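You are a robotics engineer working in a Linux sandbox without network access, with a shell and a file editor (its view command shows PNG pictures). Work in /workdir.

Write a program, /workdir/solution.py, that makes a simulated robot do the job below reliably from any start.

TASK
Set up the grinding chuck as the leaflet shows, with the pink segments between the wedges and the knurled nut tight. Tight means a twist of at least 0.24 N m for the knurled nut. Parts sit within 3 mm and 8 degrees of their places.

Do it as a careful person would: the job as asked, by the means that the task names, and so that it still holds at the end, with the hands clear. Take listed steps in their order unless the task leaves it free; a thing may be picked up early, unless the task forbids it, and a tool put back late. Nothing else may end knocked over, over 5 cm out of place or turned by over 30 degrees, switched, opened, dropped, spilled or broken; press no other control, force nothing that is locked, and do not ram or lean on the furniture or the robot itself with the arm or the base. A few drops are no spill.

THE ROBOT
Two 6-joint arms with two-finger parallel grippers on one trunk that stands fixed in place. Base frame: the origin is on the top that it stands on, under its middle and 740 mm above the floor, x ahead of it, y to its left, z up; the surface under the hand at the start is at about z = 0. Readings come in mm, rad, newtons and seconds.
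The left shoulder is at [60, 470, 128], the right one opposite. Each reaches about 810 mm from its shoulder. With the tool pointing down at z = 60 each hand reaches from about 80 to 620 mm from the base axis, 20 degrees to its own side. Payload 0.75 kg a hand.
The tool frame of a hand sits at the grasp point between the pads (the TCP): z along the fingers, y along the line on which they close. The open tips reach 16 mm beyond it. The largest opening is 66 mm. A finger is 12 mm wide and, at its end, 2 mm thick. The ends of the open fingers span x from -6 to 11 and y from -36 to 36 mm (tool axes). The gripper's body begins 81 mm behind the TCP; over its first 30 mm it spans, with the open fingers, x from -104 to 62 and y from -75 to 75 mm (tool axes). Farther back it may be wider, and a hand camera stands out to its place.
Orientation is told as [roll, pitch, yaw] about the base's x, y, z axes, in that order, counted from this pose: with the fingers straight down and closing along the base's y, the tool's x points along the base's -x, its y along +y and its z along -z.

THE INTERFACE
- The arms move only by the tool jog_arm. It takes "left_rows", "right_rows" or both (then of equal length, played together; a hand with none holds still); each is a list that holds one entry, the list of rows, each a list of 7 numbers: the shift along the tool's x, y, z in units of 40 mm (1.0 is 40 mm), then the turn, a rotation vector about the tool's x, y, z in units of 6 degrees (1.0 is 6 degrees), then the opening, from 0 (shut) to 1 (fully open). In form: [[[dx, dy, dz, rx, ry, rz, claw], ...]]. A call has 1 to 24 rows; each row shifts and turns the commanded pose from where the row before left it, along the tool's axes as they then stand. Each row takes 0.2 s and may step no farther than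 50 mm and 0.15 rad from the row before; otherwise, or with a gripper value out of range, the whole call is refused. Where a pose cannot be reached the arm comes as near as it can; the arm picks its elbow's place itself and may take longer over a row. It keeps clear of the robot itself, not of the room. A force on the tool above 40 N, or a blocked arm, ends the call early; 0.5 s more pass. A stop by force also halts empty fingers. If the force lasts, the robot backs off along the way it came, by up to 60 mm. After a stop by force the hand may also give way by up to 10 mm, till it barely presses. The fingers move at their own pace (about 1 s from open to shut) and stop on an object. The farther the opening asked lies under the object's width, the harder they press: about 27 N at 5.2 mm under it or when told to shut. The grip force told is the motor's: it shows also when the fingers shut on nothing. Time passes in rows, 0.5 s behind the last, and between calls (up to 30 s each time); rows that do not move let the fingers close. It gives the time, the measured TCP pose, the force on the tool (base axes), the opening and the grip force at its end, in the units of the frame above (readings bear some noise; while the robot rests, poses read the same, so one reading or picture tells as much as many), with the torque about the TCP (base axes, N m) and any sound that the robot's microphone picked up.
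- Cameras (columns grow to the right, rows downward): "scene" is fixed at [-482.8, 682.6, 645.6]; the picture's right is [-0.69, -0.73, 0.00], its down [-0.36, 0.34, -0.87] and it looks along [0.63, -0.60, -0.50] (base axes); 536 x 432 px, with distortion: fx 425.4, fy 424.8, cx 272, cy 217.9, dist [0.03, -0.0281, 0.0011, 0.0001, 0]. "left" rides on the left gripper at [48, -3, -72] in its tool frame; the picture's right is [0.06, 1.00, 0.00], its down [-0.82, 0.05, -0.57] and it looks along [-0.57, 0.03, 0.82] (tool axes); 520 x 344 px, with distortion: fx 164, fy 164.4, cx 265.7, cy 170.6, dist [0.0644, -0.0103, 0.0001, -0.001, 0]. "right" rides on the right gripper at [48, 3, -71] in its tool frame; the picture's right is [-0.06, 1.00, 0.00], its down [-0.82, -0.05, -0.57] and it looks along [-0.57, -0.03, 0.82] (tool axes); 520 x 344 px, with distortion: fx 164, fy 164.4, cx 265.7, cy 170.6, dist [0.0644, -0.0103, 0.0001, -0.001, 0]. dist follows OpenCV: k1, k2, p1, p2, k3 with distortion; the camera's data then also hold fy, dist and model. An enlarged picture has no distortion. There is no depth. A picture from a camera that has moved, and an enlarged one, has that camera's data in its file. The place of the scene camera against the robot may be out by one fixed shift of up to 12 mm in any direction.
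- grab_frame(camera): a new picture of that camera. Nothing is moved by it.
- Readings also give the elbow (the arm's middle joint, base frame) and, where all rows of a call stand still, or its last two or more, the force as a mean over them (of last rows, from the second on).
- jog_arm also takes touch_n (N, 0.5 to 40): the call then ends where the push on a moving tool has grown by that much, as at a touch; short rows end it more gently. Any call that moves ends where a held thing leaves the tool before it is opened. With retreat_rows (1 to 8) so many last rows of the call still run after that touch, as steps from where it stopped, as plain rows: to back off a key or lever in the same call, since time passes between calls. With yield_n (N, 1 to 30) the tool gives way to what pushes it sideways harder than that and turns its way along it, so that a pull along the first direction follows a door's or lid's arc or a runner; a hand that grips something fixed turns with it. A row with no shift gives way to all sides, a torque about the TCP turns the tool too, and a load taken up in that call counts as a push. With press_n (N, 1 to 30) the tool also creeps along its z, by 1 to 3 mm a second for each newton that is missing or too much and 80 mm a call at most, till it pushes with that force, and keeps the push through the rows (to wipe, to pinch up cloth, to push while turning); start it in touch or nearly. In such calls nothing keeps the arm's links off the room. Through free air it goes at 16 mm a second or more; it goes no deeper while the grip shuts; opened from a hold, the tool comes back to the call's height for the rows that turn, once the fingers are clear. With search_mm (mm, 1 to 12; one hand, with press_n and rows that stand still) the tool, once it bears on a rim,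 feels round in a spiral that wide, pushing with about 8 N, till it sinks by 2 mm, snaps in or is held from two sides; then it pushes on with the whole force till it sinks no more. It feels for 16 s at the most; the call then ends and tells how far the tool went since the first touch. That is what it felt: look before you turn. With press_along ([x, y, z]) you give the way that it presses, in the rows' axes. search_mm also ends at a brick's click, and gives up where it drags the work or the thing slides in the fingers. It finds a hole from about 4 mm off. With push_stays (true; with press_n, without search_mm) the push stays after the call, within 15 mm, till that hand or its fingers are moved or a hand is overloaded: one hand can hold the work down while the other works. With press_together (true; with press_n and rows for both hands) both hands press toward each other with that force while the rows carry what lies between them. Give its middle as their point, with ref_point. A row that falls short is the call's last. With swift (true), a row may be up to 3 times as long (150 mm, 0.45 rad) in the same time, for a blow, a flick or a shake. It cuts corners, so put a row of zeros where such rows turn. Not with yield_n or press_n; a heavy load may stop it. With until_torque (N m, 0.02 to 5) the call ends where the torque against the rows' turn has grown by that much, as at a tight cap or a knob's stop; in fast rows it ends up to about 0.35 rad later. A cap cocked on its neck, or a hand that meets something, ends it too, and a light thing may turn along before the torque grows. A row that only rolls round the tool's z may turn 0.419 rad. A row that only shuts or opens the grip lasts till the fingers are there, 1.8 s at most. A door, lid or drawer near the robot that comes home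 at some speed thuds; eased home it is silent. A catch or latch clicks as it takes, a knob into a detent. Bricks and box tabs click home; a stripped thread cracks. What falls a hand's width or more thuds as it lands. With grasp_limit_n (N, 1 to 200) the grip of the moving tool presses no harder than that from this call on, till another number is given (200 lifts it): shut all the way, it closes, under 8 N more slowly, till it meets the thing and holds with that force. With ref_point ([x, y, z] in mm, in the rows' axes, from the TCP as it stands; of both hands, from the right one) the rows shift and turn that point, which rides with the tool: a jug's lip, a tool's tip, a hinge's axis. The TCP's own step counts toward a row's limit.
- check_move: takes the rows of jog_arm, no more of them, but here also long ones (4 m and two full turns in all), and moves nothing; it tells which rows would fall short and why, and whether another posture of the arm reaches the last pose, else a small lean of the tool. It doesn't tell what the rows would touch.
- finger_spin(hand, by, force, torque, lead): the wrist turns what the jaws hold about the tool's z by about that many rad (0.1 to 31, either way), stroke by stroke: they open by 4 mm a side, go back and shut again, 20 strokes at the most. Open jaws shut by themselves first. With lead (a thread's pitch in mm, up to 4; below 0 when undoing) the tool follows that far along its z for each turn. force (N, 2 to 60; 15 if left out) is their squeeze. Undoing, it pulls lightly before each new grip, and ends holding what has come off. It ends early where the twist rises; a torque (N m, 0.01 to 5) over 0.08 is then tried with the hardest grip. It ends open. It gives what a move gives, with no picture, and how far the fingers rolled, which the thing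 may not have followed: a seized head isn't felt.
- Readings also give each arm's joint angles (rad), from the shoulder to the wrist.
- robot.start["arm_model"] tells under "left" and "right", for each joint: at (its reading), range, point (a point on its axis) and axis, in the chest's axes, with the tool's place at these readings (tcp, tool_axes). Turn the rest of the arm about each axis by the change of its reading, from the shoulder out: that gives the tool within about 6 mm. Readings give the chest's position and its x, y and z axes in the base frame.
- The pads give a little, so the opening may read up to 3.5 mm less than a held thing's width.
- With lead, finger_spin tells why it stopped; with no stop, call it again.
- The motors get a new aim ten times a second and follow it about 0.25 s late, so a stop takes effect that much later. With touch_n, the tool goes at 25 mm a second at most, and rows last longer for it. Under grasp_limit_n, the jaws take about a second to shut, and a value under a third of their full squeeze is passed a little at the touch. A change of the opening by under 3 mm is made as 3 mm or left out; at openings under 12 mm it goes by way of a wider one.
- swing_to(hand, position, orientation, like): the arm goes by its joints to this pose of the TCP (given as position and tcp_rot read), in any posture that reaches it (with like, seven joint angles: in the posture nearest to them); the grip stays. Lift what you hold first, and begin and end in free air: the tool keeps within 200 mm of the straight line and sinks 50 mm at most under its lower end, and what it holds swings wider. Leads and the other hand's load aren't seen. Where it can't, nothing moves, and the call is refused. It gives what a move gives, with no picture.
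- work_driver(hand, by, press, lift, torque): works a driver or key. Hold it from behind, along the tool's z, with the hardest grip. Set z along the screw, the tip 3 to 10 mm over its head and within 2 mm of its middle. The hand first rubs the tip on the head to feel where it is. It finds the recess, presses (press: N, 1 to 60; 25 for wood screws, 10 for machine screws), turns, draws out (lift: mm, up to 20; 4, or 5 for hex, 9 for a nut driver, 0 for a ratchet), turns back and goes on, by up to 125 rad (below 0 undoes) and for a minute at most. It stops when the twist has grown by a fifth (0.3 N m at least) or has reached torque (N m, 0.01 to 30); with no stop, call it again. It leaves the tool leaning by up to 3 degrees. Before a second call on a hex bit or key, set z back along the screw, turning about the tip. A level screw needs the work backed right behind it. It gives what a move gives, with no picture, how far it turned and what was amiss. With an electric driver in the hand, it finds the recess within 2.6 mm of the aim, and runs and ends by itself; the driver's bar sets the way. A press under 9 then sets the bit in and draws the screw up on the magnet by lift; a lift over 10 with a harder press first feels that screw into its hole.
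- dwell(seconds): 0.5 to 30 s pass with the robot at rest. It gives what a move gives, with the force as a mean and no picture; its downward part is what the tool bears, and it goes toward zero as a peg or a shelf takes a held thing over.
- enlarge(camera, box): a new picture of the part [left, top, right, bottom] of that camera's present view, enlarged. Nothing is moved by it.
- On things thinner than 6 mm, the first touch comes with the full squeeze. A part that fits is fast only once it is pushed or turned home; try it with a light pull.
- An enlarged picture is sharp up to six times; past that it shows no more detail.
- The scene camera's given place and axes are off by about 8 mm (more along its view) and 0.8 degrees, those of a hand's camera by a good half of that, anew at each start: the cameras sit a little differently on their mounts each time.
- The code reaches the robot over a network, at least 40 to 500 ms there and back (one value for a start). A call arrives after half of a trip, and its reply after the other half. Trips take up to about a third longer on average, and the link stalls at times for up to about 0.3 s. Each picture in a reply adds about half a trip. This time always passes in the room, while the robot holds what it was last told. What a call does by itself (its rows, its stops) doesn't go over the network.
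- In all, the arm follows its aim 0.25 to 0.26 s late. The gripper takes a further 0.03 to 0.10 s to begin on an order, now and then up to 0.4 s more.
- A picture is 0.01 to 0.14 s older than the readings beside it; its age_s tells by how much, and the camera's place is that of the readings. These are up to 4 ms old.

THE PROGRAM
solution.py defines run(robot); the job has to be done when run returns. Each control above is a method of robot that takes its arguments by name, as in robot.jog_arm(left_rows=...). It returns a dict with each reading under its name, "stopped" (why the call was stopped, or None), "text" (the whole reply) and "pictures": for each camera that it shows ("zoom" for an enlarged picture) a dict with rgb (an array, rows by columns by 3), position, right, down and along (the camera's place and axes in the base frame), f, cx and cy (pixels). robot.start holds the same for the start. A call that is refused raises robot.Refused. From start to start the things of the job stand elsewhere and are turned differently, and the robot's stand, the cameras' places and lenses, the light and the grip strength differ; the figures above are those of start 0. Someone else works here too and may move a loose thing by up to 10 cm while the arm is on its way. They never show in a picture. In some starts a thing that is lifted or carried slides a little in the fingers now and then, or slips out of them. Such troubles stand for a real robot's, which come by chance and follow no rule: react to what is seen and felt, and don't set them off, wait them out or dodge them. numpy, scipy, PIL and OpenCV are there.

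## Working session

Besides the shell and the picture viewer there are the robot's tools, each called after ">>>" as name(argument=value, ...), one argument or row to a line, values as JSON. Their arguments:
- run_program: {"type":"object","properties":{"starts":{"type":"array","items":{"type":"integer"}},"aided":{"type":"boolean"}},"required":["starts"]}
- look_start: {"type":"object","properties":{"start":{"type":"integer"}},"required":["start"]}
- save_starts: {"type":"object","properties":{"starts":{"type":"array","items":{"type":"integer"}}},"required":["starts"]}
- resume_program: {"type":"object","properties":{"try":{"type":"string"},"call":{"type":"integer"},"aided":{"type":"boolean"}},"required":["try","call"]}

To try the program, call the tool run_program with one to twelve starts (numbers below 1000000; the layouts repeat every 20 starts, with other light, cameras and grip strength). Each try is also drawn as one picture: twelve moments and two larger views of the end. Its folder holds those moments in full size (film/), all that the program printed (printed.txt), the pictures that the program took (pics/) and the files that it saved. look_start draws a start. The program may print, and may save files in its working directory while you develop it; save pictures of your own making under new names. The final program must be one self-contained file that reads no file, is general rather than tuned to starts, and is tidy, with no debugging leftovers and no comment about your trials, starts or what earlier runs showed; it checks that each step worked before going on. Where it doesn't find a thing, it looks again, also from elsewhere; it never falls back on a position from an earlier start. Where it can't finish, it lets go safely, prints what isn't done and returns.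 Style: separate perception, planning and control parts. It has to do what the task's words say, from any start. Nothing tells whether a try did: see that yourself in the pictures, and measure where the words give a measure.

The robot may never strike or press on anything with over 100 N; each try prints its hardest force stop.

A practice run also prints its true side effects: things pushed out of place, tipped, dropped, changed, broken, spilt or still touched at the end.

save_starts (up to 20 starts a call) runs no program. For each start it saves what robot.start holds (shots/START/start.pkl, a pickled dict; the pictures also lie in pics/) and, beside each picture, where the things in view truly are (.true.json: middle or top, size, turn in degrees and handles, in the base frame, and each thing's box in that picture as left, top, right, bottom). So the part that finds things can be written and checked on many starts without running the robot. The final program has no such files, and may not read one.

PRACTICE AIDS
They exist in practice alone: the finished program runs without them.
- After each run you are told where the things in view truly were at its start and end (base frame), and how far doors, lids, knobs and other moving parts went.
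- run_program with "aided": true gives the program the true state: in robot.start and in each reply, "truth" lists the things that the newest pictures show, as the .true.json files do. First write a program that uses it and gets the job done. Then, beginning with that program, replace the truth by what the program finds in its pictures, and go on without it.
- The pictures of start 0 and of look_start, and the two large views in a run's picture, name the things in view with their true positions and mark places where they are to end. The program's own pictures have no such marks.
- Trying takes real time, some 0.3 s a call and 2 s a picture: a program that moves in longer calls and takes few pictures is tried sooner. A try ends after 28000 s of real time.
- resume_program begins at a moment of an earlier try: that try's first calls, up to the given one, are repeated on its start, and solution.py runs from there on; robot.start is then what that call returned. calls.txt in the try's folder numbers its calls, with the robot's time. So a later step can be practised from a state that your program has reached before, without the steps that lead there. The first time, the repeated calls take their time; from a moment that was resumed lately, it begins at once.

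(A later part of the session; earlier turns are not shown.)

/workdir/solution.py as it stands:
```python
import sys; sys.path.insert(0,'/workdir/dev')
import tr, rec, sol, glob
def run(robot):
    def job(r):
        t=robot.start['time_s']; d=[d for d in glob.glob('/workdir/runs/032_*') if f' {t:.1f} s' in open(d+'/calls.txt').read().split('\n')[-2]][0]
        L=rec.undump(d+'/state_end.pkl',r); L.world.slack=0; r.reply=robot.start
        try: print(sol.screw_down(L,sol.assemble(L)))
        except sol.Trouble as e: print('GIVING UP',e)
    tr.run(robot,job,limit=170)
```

```bash
cd /workdir; cat src/c_fit.py src/d_find.py
```

```text
# ------------------------------------------------------------------- perception: model fitting

class Picture:
    """One enlarged, and so undistorted, picture."""

    def __init__(self, data):
        self.rgb = data["rgb"]
        self.f = np.array([data["f"], data.get("fy", data["f"])], float)
        self.centre = np.array([data["cx"], data["cy"]]) - 0.5
        self.size = np.array(self.rgb.shape[1::-1])
        r, g, b = np.moveaxis(np.log(self.rgb.astype(np.float32) + 20), 2, 0)
        self.tones = np.dstack([(r + g + b) / 3, 1.2 * (r - b), 0.7 * (r + b - 2 * g)])

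    def project(self, points):
        return points[..., :2] / np.maximum(points[..., 2:], 1.0) * self.f + self.centre

    def holds(self, pixels, border):
        return ((pixels > border) & (pixels < self.size - 1 - border)).all(-1)

    def sample(self, pixels, image=None):
        pixels = pixels.astype(np.float32)
        return cv2.remap(self.tones if image is None else image, pixels[..., 0], pixels[..., 1], cv2.INTER_LINEAR,
                         borderMode=cv2.BORDER_REPLICATE)

    def silhouette(self, triangles):
        """Mask of what these triangles, given in the camera's frame, cover."""
        mask = np.zeros(self.size[::-1], np.uint8)
        for corners in self.project(triangles[(triangles[..., 2] > 5).all(1)]):
            cv2.fillConvexPoly(mask, np.round(corners * 8).astype(np.int32), 1, shift=3)
        return mask

    def edges_across(self, pixels, along, reach, blur):
        """Offsets and strengths of the five best edges found square to each piece of line."""
        across = np.c_[-along[:, 1], along[:, 0]]
        half = int(np.ceil(reach + 2 * blur + 1))
        steps = np.arange(-half, half + 1.0)
        grid = pixels[:, None] + steps[:, None] * across[:, None]
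        profile = sum(self.sample(grid + k * max(1, 0.8 * blur) * along[:, None]) for k in range(-2, 3)) / 5
        slope = np.linalg.norm(gaussian_filter1d(profile, blur, axis=1, order=1, mode="nearest"), axis=2)
        slope *= 2.5 * np.sqrt(blur * blur + 0.6) * self.holds(grid, 1)
        a, b, c = slope[:, :-2], slope[:, 1:-1], slope[:, 2:]
        peaks = np.where((b > a) & (b >= c) & (a > 0) & (c > 0) & (np.abs(steps[1:-1]) <= reach), b, 0)
        best = np.argsort(-peaks, 1)[:, :5]
        a, b, c, peaks = (np.take_along_axis(x, best, 1) for x in (a, b, c, peaks))
        return across, steps[1:-1][best] + (peaks > 0) * 0.5 * (a - c) / np.minimum(a - 2 * b + c, -1e-9), peaks


class Shot:
    """The pictures that a hand's camera took from one place, sharpest first."""

    def __init__(self, pictures, joints, gap, calibration):
        self.pictures = sorted(pictures, key=lambda p: -p.f[0])
        self.joints, self.gap, self.calibration = joints, gap, calibration
        self.fingers = finger_triangles(gap)
        self.update()

    def update(self):
        self.hand = self.calibration.hand(self.joints)
        self.camera = self.hand @ self.calibration.mount

    def on_plane(self, picture, pixel, height):
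        """The point of the level plane at this height that a pixel shows."""
        ray = self.camera[:3, :3] @ np.r_[(pixel - picture.centre) / picture.f, 1]
        return self.camera[:3, 3] + ray * (height - self.camera[2, 3]) / min(ray[2], -0.05)

    def sees(self, points):
        """Which of these points of the room lie in a picture and not behind the fingers."""
        local = apply(inv(self.camera), points)
        inside = np.any([p.holds(p.project(local), 3) for p in self.pictures], 0) & (local[:, 2] > 10)
        inside[inside] = ~hidden(local[inside], apply(inv(self.calibration.mount), self.fingers))
        return inside


def hidden(points, triangles, slack=2.0):
    """Which points lie behind a triangle; all in the camera's frame."""
    if not len(triangles) or not len(points):
        return np.zeros(len(points), bool)
    a, b, c = triangles.swapaxes(0, 1)
    dual = np.stack([np.cross(b, c), np.cross(c, a), np.cross(a, b)])
    volume = (dual[0] * a).sum(1)
    front = volume < -1e-6
    dual = (dual[:, front] / volume[front, None]).astype(np.float32)
    nearer = (points * (1 - slack / np.linalg.norm(points, axis=1))[:, None]).astype(np.float32)
    u, v, w = (nearer @ d.T for d in dual)
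    return ((u >= 0) & (v >= 0) & (w >= 0) & (u + v + w > 1)).any(1)


def visible_points(shot, shape, T, blockers):
    to_camera = inv(shot.camera)
    chosen = shape.facing((inv(T) @ shot.camera)[:3, 3])
    if not len(shape.triangles):
        return chosen
    chosen = chosen[shot.sees(apply(T, shape.points[chosen]))]
    triangles = apply(to_camera, np.vstack([apply(T, shape.triangles), blockers]))
    return chosen[~hidden(apply(to_camera @ T, shape.points[chosen]), triangles)]


class Match:
    """The edges in one picture that may belong to some points of a shape; scale is their doubt in rad."""

    def __init__(self, shot, picture, shape, chosen, T, scale):
        self.picture, self.to_camera, self.points = picture, inv(shot.camera), shape.points[chosen]
        local = apply(self.to_camera @ T, self.points)
        pixels = picture.project(local)
        along = picture.project(apply(self.to_camera @ T, self.points + 0.1 * shape.tangent[chosen])) - pixels
        self.sigma = max(0.7, scale * picture.f[0])
        self.across, offsets, strength = picture.edges_across(
            pixels, unit(along), max(3, 3.5 * scale * picture.f[0]), max(0.8, 0.35 * scale * picture.f[0]))
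        self.places = (pixels * self.across).sum(1)[:, None] + offsets
        self.trust = strength ** 2 / (strength ** 2 + 0.06 ** 2) * np.sqrt(strength / (strength + 0.1))
        foreshortening = np.linalg.norm(along, axis=1) * local[:, 2] / (0.1 * picture.f[0])
        self.weight = shape.weight[chosen] * np.minimum(1, 1.3 * foreshortening)

    def equations(self, T):
        """Normal equations for a small move of the shape in its own frame, and how well it agrees now."""
        T = self.to_camera @ T
        local = apply(T, self.points)
        misses = self.places - (self.picture.project(local) * self.across).sum(1)[:, None]
        belief = self.trust * np.exp(-0.5 * (misses / self.sigma) ** 2)
        total = belief.sum(1)
        miss = (belief * misses).sum(1) / (total + 1e-12)
        slope = self.across * self.picture.f / local[:, 2:]
        shift = np.c_[slope, -(slope * local[:, :2]).sum(1) / local[:, 2]] @ T[:3, :3]
        J = np.c_[shift, np.cross(self.points, shift)]
        weighted = J * (total / (total + 0.15) * self.weight / (2 * self.sigma) ** 2)[:, None]
        return weighted.T @ J, weighted.T @ miss, belief.max(1) @ self.weight


class Fit:
    """A shape's pose, the share of its edges that were found, their number, and the pose's information."""

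    def __init__(self, T, score=0.0, support=0.0, information=None):
        self.pose, self.score, self.support, self.information = T, score, support, information


def doubt(x, y, z, roll, pitch, yaw):
    """Information matrix for standard deviations in mm and degrees along a shape's own axes."""
    return np.diag(1 / np.r_[x, y, z, np.radians([roll, pitch, yaw])] ** 2)


def table_doubt(T, sideways, height, lean, yaw):
    """The same for standard deviations along and about the room's axes, of a shape at T."""
    axes = np.kron(np.eye(2), T[:3, :3])
    return axes.T @ doubt(sideways, sideways, height, lean, lean, yaw) @ axes


def fit(shots, shape, T, prior, scales, blockers=NO_TRIANGLES, anchor=None):
    """Pull a shape onto the edges in the shots, coarse to fine (scales in mrad), tied to anchor by prior."""
    anchor = T if anchor is None else anchor
    result = Fit(T)
    for scale in scales:
        matches = []
        for shot in shots:
            chosen = visible_points(shot, shape, T, blockers)
            for picture in shot.pictures:
                inside = picture.holds(picture.project(apply(inv(shot.camera) @ T, shape.points[chosen])), 4)
                if inside.any():
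                    matches.append(Match(shot, picture, shape, chosen[inside], T, scale / 1000))
                chosen = chosen[~inside]
        if not matches:
            return Fit(T)
        for _ in range(5):
            H, b, agreement = (sum(terms) for terms in zip(*(m.equations(T) for m in matches)))
            T = T @ twist(1.3 * np.linalg.solve(H + prior, b + prior @ untwist(inv(T) @ anchor)))
        support = sum(m.weight.sum() for m in matches)
        result = Fit(T, agreement / support, support, H)
    return result


def best_fit(shots, shape, guesses, prior, coarse, fine, blockers=NO_TRIANGLES, anchor=None, keep=2):
    """Fit all guesses coarsely, the most promising ones finely, and give the best."""
    rough = [(fit(shots, shape, T, prior, coarse, blockers, anchor), T if anchor is None else anchor) for T in guesses]
    rough.sort(key=lambda pair: -pair[0].score)
    return max((fit(shots, shape, f.pose, prior, fine, blockers, a) for f, a in rough[:keep]), key=lambda f: f.score)


def refit(shot, shape, T, prior, blockers, others, clear=0.7):
    """Fit a shape that is probably still near T; a pose farther off, or near one of the others, must agree clearly better."""
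    best = fit([shot], shape, T, prior, (5, 3, 2), blockers)
    rival = fit([shot], shape, T, prior, (20, 10, 5, 2), blockers)
    best = rival if rival.score > best.score + 0.02 else best
    if best.score < clear:
        rival = best_fit([shot], shape, others, prior, (20, 10), (5, 2), blockers)
    return rival if rival.score > best.score + 0.1 else best


# ---------------------------------------------------------------------- perception: finding things

def fit_fingers(shot):
    """Where the fingertips are seen to be; the camera may sit a centimetre off its stated place."""
    guesses = [shot.camera @ pose([x, 0, z]) @ inv(shot.calibration.mount) for x in (0, -3, 3) for z in (0, -8, 8)]
    return best_fit([shot], finger_outline(shot.gap), guesses, doubt(6, 6, 6, 0.7, 0.7, 0.9), (30, 15, 8), (5, 3, 2, 1),
                    anchor=shot.hand)


def wood_colour(shots):
    """The commonest chroma in these shots."""
    chroma = np.vstack([p.tones[::6, ::6, 1:].reshape(-1, 2) for shot in shots for p in shot.pictures])
    warm = chroma[chroma[:, 0] > np.percentile(chroma[:, 0], 35)]
    return np.median(warm, 0)


def colour_shares(picture, wood):
    """For each colour, how much each pixel has of it, from 0 to 1."""
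    chroma = cv2.GaussianBlur(picture.tones[..., 1:], (0, 0), 1.0)
    near = np.linalg.norm(chroma - wood, axis=2) < 0.12
    chroma = chroma - (np.median(chroma[near], 0) if near.mean() > 0.05 else wood)
    cost = np.array([((chroma - np.float32(offset)) ** 2).sum(2) for offset in COLOURS.values()]) / 0.03
    belief = np.exp(cost.min(0) - cost)
    return dict(zip(COLOURS, belief / belief.sum(0)))


class TopView:
    """Some measure of the pictures, laid out on a level plane and seen from above."""

    ORIGIN, STEP, SIZE = np.array([-100, -500]), 3, (230, 334)

    def __init__(self, shots, height, measure):
        cells = np.stack(np.meshgrid(*(np.arange(n) * self.STEP + o for n, o in zip(self.SIZE, self.ORIGIN)), [height]), -1)[:, :, 0]
        total, count = np.zeros(self.SIZE[::-1]), np.zeros(self.SIZE[::-1])
        for shot in shots:
            local = apply(inv(shot.camera), cells)
            for picture in shot.pictures:
                pixels = picture.project(local)
                inside = picture.holds(pixels, 0) & (local[..., 2] > 10)
                total += inside * picture.sample(pixels, measure(shot, picture).astype(np.float32))
                count += inside
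        self.values, self.known = total / np.maximum(count, 1), (count > 0) * 1.0
        self.y, self.x = np.mgrid[-85:86, -85:86] * self.STEP

    def contrast(self, inside, outside, enough):
        """For each place, the mean under one mask of (x, y) less that under another, discounted where less than enough of them is seen."""
        shares, means = [], []
        for mask in (inside, outside):
            share, total = (cv2.filter2D(image, -1, mask / mask.sum(), borderType=cv2.BORDER_CONSTANT)
                            for image in (self.known, self.values))
            shares.append(share)
            means.append(total / (share + 1e-3))
        return (means[0] - means[1]) * np.minimum(1, np.minimum(*shares) / enough)

    def peak(self, merit):
        return np.r_[self.ORIGIN + self.STEP * np.array(np.unravel_index(merit.argmax(), merit.shape)[::-1]), 0]

    def strike_out(self, merit, centre, radius):
        cv2.circle(merit, [int(v) for v in (centre[:2] - self.ORIGIN) / self.STEP], int(radius / self.STEP), -1, -1)


def fit_chuck_roughly(shot, guess):
    """The chuck's place, but not its turn, from a shot that is not yet calibrated."""
    loose = doubt(15, 15, 10, 2, 2, 1)
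    found = fit([shot], CHUCK, guess, loose, (20, 12, 6, 3, 2))
    if found.score < 0.62:
        shifted = [guess @ pose(s) for s in ((0, 0, 0), (15, 0, 0), (-15, 0, 0), (0, 15, 0), (0, -15, 0))]
        found = max(found, best_fit([shot], CHUCK, shifted, loose, (40, 25), (15, 8, 4, 2)), key=lambda f: f.score)
    return found


def turn_to_pins(shots, chuck):
    """The chuck's pose turned so that its pins are where the shots show them."""
    guesses = [chuck @ yawed(a) for a in range(-30, 30, 3)]
    return best_fit(shots, PINS, guesses, doubt(0.1, 0.1, 0.1, 0.02, 0.02, 2), (5,), (4, 2)).pose


def find_chuck(shots):
    """Try the places that look most like a dark disc, apart from the robot; None if none is the chuck."""
    view = TopView(shots, 23, lambda _, p: p.tones[..., 0] < np.percentile(p.tones[..., 0], 70) - 0.4)
    distance = np.hypot(view.x, view.y)
    merit = view.contrast(distance < 72, (distance > 86) & (distance < 101), 0.4)
    for centre, radius in [((0, 0), 110)] + [(foot, 170) for foot in FEET]:
        view.strike_out(merit, np.array(centre), radius)
    for _ in range(4):
        guess = pose(view.peak(merit))
        view.strike_out(merit, guess[:3, 3], 45)
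        shot = max(shots, key=lambda s: s.sees(apply(guess, CHUCK.points[::10])).sum())
        found = fit_chuck_roughly(shot, guess)
        if found.support > 150 and found.score > 0.42:
            return pose([*found.pose[:2, 3], 0])
    return None


def find_leaflet(shots, woods):
    """The leaflet's pose, from where its long front edge and its corners cover the wood; None if it isn't seen."""
    view = TopView(shots, 0, lambda shot, p: np.clip(3.5 * (0.9 - colour_shares(p, woods[shot.calibration])["wood"]), 0, 1))
    best = (0.4, None)
    for yaw in range(-30, 31, 2):
        x, y = np.tensordot(yawed(-yaw)[:2, :2], [view.x, view.y], 1)
        beyond = abs(y) - LEAFLET_HALF
        inner = (x > 0) & (x < 15) & (beyond < 0)
        front = view.contrast(inner, (x < 0) & (x > -15) & (beyond < 0), 0.9)
        ends = view.contrast(inner & (beyond > -25), (abs(x) < 15) & (beyond > 0) & (beyond < 25), 0.9)
        merit = (2 * front + ends) / 3
        for foot in FEET:
            view.strike_out(merit, np.array(foot), 220)
        if merit.max() > best[0]:
            best = (merit.max(), yawed(yaw, view.peak(merit)))
    return best[1] if best[1] is None else fit(shots, LEAFLET, best[1], doubt(3, 3, 0.3, 0.1, 0.1, 1), (8, 4, 3)).pose


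def in_plain_view(shot, solid, T, blockers):
    """Whether a shot would show a solid at this pose whole, near enough and from above."""
    ray = T[:3, 3] - shot.camera[:3, 3]
    corners = apply(T, solid.corners)
    shown = shot.sees(corners) & ~hidden(apply(inv(shot.camera), corners), apply(inv(shot.camera), blockers))
    return shown.mean() > 0.85 and np.linalg.norm(ray[:2]) < -ray[2]


def outline_guesses(shot, picture, share, seed, kind, rests):
    """Poses in which a part would cover the patch of its colour round a seed pixel, best first, with their merit."""
    to_camera, guesses = inv(shot.camera), []
    for rest in rests:
        height = apply(rest, kind.middle)[2]
        T = pose(shot.on_plane(picture, seed, height) - UP * height) @ rest
        corners = picture.project(apply(to_camera @ T, kind.solid.corners)) - seed
        half = int(min(np.abs(corners).max(), 200)) + 7
        shape = np.zeros((2 * half + 1,) * 2, np.uint8)
        if kind is STAR:
            for triangle in picture.project(apply(to_camera @ T, kind.solid.triangles)) - seed:
                cv2.fillConvexPoly(shape, np.round(triangle + half).astype(np.int32), 1)
        else:
            cv2.fillConvexPoly(shape, cv2.convexHull(np.round(corners + half).astype(np.int32)), 1)
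        band = np.ones((9, 9), np.uint8)
        rim, outside = shape - cv2.erode(shape, band), cv2.dilate(shape, band) - shape
        kernel = 0.5 * shape / shape.sum() + 0.5 * rim / rim.sum() - 0.7 * outside / outside.sum()
        reach = int(0.6 * half)
        patch = cv2.getRectSubPix(share, (2 * (half + reach) + 1,) * 2, seed.tolist())
        _, merit, _, place = cv2.minMaxLoc(cv2.matchTemplate(patch, kernel.astype(np.float32), cv2.TM_CCORR))
        guesses.append((merit, pose(shot.on_plane(picture, seed + place - reach, height) - UP * height) @ rest))
    return sorted(guesses, key=lambda guess: -guess[0])


def fit_loose_part(shots, kind, guesses, blockers):
    """The best fit from these guesses. The height and lean of a part that lies flat on the table are all but known."""
    def pull(views, T, sideways, yaw, scales):
        height, lean = (0.4 * sideways, 0.5) if kind.lies_flat(T) else (2 * sideways, yaw)
        return fit(views, kind.solid, T, table_doubt(T, max(sideways, height), height, lean, yaw), scales, blockers)

    def finish(T):
        """Shots from different postures disagree a little, so the last steps are made in each alone."""
        fits = [pull([shot], T, 2, 3, (4, 2.5, 1.5)) for shot in shots]
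        return Fit(T @ twist(np.mean([untwist(inv(T) @ f.pose) for f in fits], 0)), np.mean([f.score for f in fits]))

    scales = (12, 7, 4) if len(shots) == 1 else (25, 14, 8)
    rough = sorted((pull(shots, T, 5, 8, scales) for T in guesses), key=lambda f: -f.score)
    return max((finish(f.pose) for f in rough[:2 * len(shots)]), key=lambda f: f.score)


def open_colours(shot, picture, wood, known, chuck):
    """A picture's colour shares, apart from the fingers, the known triangles and the dark steel of the chuck's."""
    covered, on_chuck = (picture.silhouette(apply(inv(shot.camera), faces)) for faces in
                         (np.vstack([known, apply(shot.hand, shot.fingers)]), chuck))
    shares = {colour: (share * (1 - covered)).astype(np.float32) for colour, share in colour_shares(picture, wood).items()}
    if on_chuck.any():
        shares["grey"] *= 1 - on_chuck * (picture.tones[..., 0] < np.median(picture.tones[on_chuck > 0, 0]) + 0.45)
    return shares


def find_parts(shot, wood, known, chuck, strays):
    """The loose parts that a shot shows whole, apart from what the known triangles cover: (kind, fit) pairs.

    Parts of the kinds in strays may also lean on something or lie on the chuck, which is given as triangles too.
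    """
    to_camera, blockers, found = inv(shot.camera), np.vstack([known, chuck]), []
    for picture in shot.pictures:
        pixels_per_mm = picture.f[0] / shot.camera[2, 3]
        shares = open_colours(shot, picture, wood, *((known, chuck) if strays else (blockers, NO_TRIANGLES)))
        narrow = depth_in(patch_of(shares["grey"])) < 32 * pixels_per_mm
        # Pink turns white where it is overexposed, so it is searched together with grey.
        for colours in (("grey", "pink"), ("red",), ("brass",)):
            share = sum(shares[colour] for colour in colours)
            patch = patch_of(share) & ((depth_in(narrow) > 34 * pixels_per_mm) | (shares["grey"] < 0.5))
            while True:
                _, depth, _, seed = cv2.minMaxLoc(depth_in(np.pad(patch, 1))[1:-1, 1:-1])
                if depth < 4.5 * pixels_per_mm:
                    break
                cv2.circle(patch, seed, int(1.5 * depth) + 1, 0, -1)
                near = {colour: cv2.getRectSubPix(shares[colour], (int(3 * depth),) * 2, seed).mean() for colour in colours}
                kinds = [kind for kind in KINDS if near.get(kind.colour, 0) > 0.1
                         and shot.on_plane(picture, seed, 0.6 * kind.height)[0] > TABLE_EDGE]
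                kind, result = identify(shot, picture, share, np.array(seed, float), kinds, strays, blockers)
                if kind:
                    patch &= 1 - cv2.dilate(picture.silhouette(apply(to_camera @ result.pose, kind.solid.triangles)), np.ones((7, 7)))
                    if shot.sees(apply(result.pose, kind.solid.corners)).mean() > 0.75:
                        found.append((kind, result))
    return found


def patch_of(share):
    return cv2.morphologyEx((share > 0.5).astype(np.uint8), cv2.MORPH_CLOSE, np.ones((5, 5)))


def depth_in(mask):
    return cv2.distanceTransform(mask.astype(np.uint8), cv2.DIST_L2, 3)


def identify(shot, picture, share, seed, kinds, strays, blockers):
    """Which of these kinds the patch round a seed pixel is, and its fit: standing, else fallen, else, of strays, propped."""
    best = (0.68, None, None)
    for handicap, tries, ways in ((0, 5, {k: k.standing for k in kinds}), (0.06, 5, {k: k.fallen for k in kinds}),
                                  (0.1, 12, {k: k.propped for k in kinds if k in strays})):
        for kind, rests in ways.items():
            guesses = outline_guesses(shot, picture, share, seed, kind, rests)
            if guesses and guesses[0][0] > 0.32:
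                merit = guesses[0][0]
                result = fit_loose_part([shot], kind, [T for m, T in guesses[:tries] if m > merit - 0.12], blockers)
                best = max(best, (result.score + 0.5 * merit - handicap, kind, result), key=lambda entry: entry[0])
        if best[0] > 0.88:
            break
    return best[1:]


def fit_any_way(shots, kind, T, blockers):
    """The fit, in shots from several sides, of a part that is about where T has it but may lie quite otherwise."""
    best = fit_loose_part(shots, kind, [T], blockers)
    if best.score > 0.62 and kind.lies_flat(T):
        return best
    guesses = [pose(apply(T, kind.middle) - apply(rest, kind.middle)) @ rest for rest in kind.propped]
    rough = sorted((fit(shots, kind.solid, guess, doubt(10, 10, 10, 15, 15, 15), (25, 14, 8)) for guess in guesses), key=lambda f: -f.score)
    rival = fit_loose_part(shots, kind, [f.pose for f in rough[:12]], blockers)
    return rival if rival.score > best.score + 0.03 else best
```

```bash
cd /workdir; cat src/e_kin.py; python3 -m pyflakes dev/sol.py 2>&1 | head; grep -n "open(\|truth\|pickle\|time\.\|#.*start" dev/sol.py | head; cd dev; OMP_NUM_THREADS=1 timeout 550 python3 u6.py 2>&1 | tail -22 | cut -c1-150
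```

```text
# ---------------------------------------------------------------- kinematics and calibration

JOINTS = [0, 1, 3, 4, 5, 6]


class Chain:
    """An arm's kinematics as its motors read them."""

    def __init__(self, start, side):
        model, chest = start["arm_model"][side], np.round(start["chest position"])
        self.rest, self.limits = np.array(model["at"])[JOINTS], np.array(model["range"])[JOINTS]
        self.pivots, self.axes = np.array(model["point"])[JOINTS] + chest, unit(np.array(model["axis"])[JOINTS])
        self.mirror = np.sign(self.axes[0, 2])
        self.tool = pose(model["tcp"] + chest, squared(np.array(model["tool_axes"]).T))

    def links(self, joints):
        R, p, pivots, axes = np.eye(3), np.zeros(3), [], []
        for pivot, axis, angle in zip(self.pivots, self.axes, joints - self.rest):
            pivots.append(R @ pivot + p)
            axes.append(R @ axis)
            R = R @ turn(axis * angle)
            p = pivots[-1] - R @ pivot
        return pose(p, R) @ self.tool, np.array(pivots), np.array(axes)

    def forward(self, joints):
        return self.links(joints)[0]

    def jacobian(self, joints):
        T, pivots, axes = self.links(joints)
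        return T, np.vstack([np.cross(axes, T[:3, 3] - pivots).T, axes.T])

    def inverse(self, target, joints):
        """Joint angles for a tool pose, found from a posture near it; None if there are none."""
        for _ in range(40):
            T, J = self.jacobian(joints)
            error = untwist(inv(T) @ target).reshape(2, 3) @ T[:3, :3].T
            step = np.linalg.lstsq(J, error.ravel(), rcond=None)[0]
            joints = joints + step * min(1, 0.4 / max(np.abs(step).max(), 1e-9))
            if np.abs(step).max() < 1e-5:
                return joints
        return None

    def allows(self, joints, margin=0.08):
        return joints is not None and (joints > self.limits[:, 0] + margin).all() and (joints < self.limits[:, 1] - margin).all()

    def posture(self, target):
        """Elbow-up joint angles for a tool pose, with the wrist roll inside its range."""
        wrist = apply(target, np.array([0, 0, -200.0])) - self.pivots[1]
        upper, fore = (complex(np.hypot(*d[:2]) * np.sign(d[0]), d[2]) for d in np.diff(self.pivots[[1, 2, 4]], axis=0))
        span = complex(np.hypot(*wrist[:2]), wrist[2])
        rise = np.arccos(np.clip((abs(upper) ** 2 + abs(span) ** 2 - abs(fore) ** 2) / (2 * abs(upper * span)), -1, 1))
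        elbow = abs(upper) * np.exp(1j * (np.angle(span) + rise))
        lean, bend = self.rest[1:3] + np.angle([upper / elbow, fore / upper * elbow / (span - elbow)])
        guess = np.array([self.mirror * np.arctan2(wrist[1], wrist[0]), lean, bend, 0, np.pi - lean - bend, 0])
        offset = inv(self.forward(guess)) @ target
        guess[5] = self.mirror * np.arctan2(offset[1, 0], offset[0, 0])
        joints = self.inverse(target, guess)
        if joints is not None:
            joints[5] = (joints[5] + np.pi) % (2 * np.pi) - np.pi
        return joints


class Calibration:
    """Where an arm's hand and camera truly are: a shifted base, joint offsets and a shifted camera."""

    SIGMA = np.r_[[2.0] * 3, 0.015, 0.01, 0.008, 0.045, 0.03, 0.045, [6.0] * 3, [0.012] * 3]

    def __init__(self, chain, nominal_mount):
        self.chain, self.nominal_mount, self.values = chain, nominal_mount, np.zeros(15)
        self.chuck_sights, self.finger_sights = [], []

    @property
    def mount(self):
        return self.nominal_mount @ twist(self.values[9:])

    def hand(self, joints):
        return pose(self.values[:3]) @ self.chain.forward(joints + self.values[3:9])

    def joints(self, hand, near=None):
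        target = pose(-self.values[:3]) @ hand
        joints = self.chain.posture(target) if near is None else self.chain.inverse(target, near + self.values[3:9])
        return None if joints is None else joints - self.values[3:9]

    @staticmethod
    def sight(shot, found, floor):
        """A fit as the camera saw it, with a matrix that turns a pose error into standard deviations."""
        covariance = np.linalg.inv(found.information + doubt(*[50] * 6)) + np.linalg.inv(floor)
        return shot.joints, inv(shot.camera) @ found.pose, np.linalg.cholesky(np.linalg.inv(covariance)).T

    def misses(self, chuck):
        mount = self.mount
        return ([scale @ untwist(inv(self.hand(joints) @ mount @ seen) @ chuck) for joints, seen, scale in self.chuck_sights]
                + [scale @ untwist(inv(mount @ seen)) for _, seen, scale in self.finger_sights])


def adjust(calibrations, chuck):
    """Make the arms' calibrations and the chuck's place on the table agree with all sights; gives that place."""
    def residuals(x):
        rows = []
        for calibration, values in zip(calibrations, x[3:].reshape(len(calibrations), -1)):
            calibration.values = values
            rows += calibration.misses(yawed(x[2], [x[0], x[1], 0]))
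        return np.array(rows)

    x = np.concatenate([chuck[:2, 3], [yaw_of(chuck)], *(c.values for c in calibrations)])
    sigma = np.concatenate([[100, 100, 30], *[Calibration.SIGMA] * len(calibrations)])
    for _ in range(4):
        now = residuals(x)
        J = np.array([residuals(x + step) - now for step in np.diag(1e-5 * sigma)]) / 1e-5
        weights = np.ones((len(now), 1))
        for _ in range(8):
            A = (J * weights).reshape(len(x), -1)
            step = np.linalg.solve(A @ J.reshape(len(x), -1).T + np.eye(len(x)), -A @ now.ravel() - np.r_[0, 0, 0, (x / sigma)[3:]])
            weights = 1 / (1 + ((now + np.tensordot(step, J, 1)) ** 2).sum(1, keepdims=True) / 25)
        x = x + step * sigma
        if np.abs(step).max() < 0.1:
            break
    residuals(x)
    return yawed(x[2], [x[0], x[1], 0])
python3.13: No module named pyflakes
```

```bash
cd /workdir; cp dev/sol.py solution.py; cp dev/sol.py dev/final_v2.py; cat dev/u6.py
```

```text
from load import *
# planning on the true layouts
for s in map(int,sys.argv[1:]):
    class R: start=pickle.load(open(f'/workdir/shots/{s}/start.pkl','rb'))
    arms=[Arm(R,x) for x in('right','left')]; w=World(); T=lay.truth(s); P=lambda t:yawed(t['yaw'],[*t['centre'][:2],0])
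    w.furnish(yawed(s*7,[165,-50*(s in(8,10)),0]),([P(t)@yawed(90)@pose([-96.5,0,0]) for t in T if t['name']=='leaflet']+[pose([275,0,0])])[0])
    w.parts=[Part(SH[t['name']],P(t)) for t in T if t['name'] in SH]; out=[]; t0=time.time(); tr=0
    for a in arms: a.joints=a.calibration.joints(hand_down([175,a.sign*330,250],-a.sign*90))
    for kind in KINDS:
        for _ in range(9):
            if not w.loose(kind): break
            try:
                p=plan_transfer(w,arms,kind); a=p.arm; a.gap=p.grasp.width+14; t1=time.time()
                H=p.start@p.grasp.hand; r1=plan_route(w,a,raised(H,max(45,100-H[2,3]))); w.parts.remove(p.part); a.gap=p.grasp.width
                a.joints=a.calibration.joints(raised(H,25)); r2=plan_route(w,a,raised(p.goal@p.grasp.hand,kind.entry+9),apply(inv(p.grasp.hand),kind.solid.points[::4])); tr+=time.time()-t1
            except Trouble as e: out.append(f'FAIL {e} {[(q.pose[:2,3],yaw_of(q.pose)) for q in w.loose(kind)]} {p.seat} {lean_of(p.grasp.hand)}'); break
            w.parts.append(Part(kind,p.goal,p.seat)); a.joints=a.calibration.joints(raised(p.goal@p.grasp.hand,50))
            top=max(a.calibration.hand(q)[2,3] for q in r2)-p.grasp.hand[2,3]
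            out.append(f"{kind.name.split()[1][:2]}{p.cost:.0f}"+(f"/t{lean_of(p.grasp.hand):.0f}" if lean_of(p.grasp.hand)>1 else '')+('' if p.seat is not None else 'STAGE')+('E' if p.grasp.cost>13.9 else '')+f"h{top:.0f}")
    print(s,' '.join(out),round(time.time()-t0,1),round(tr,1))
```

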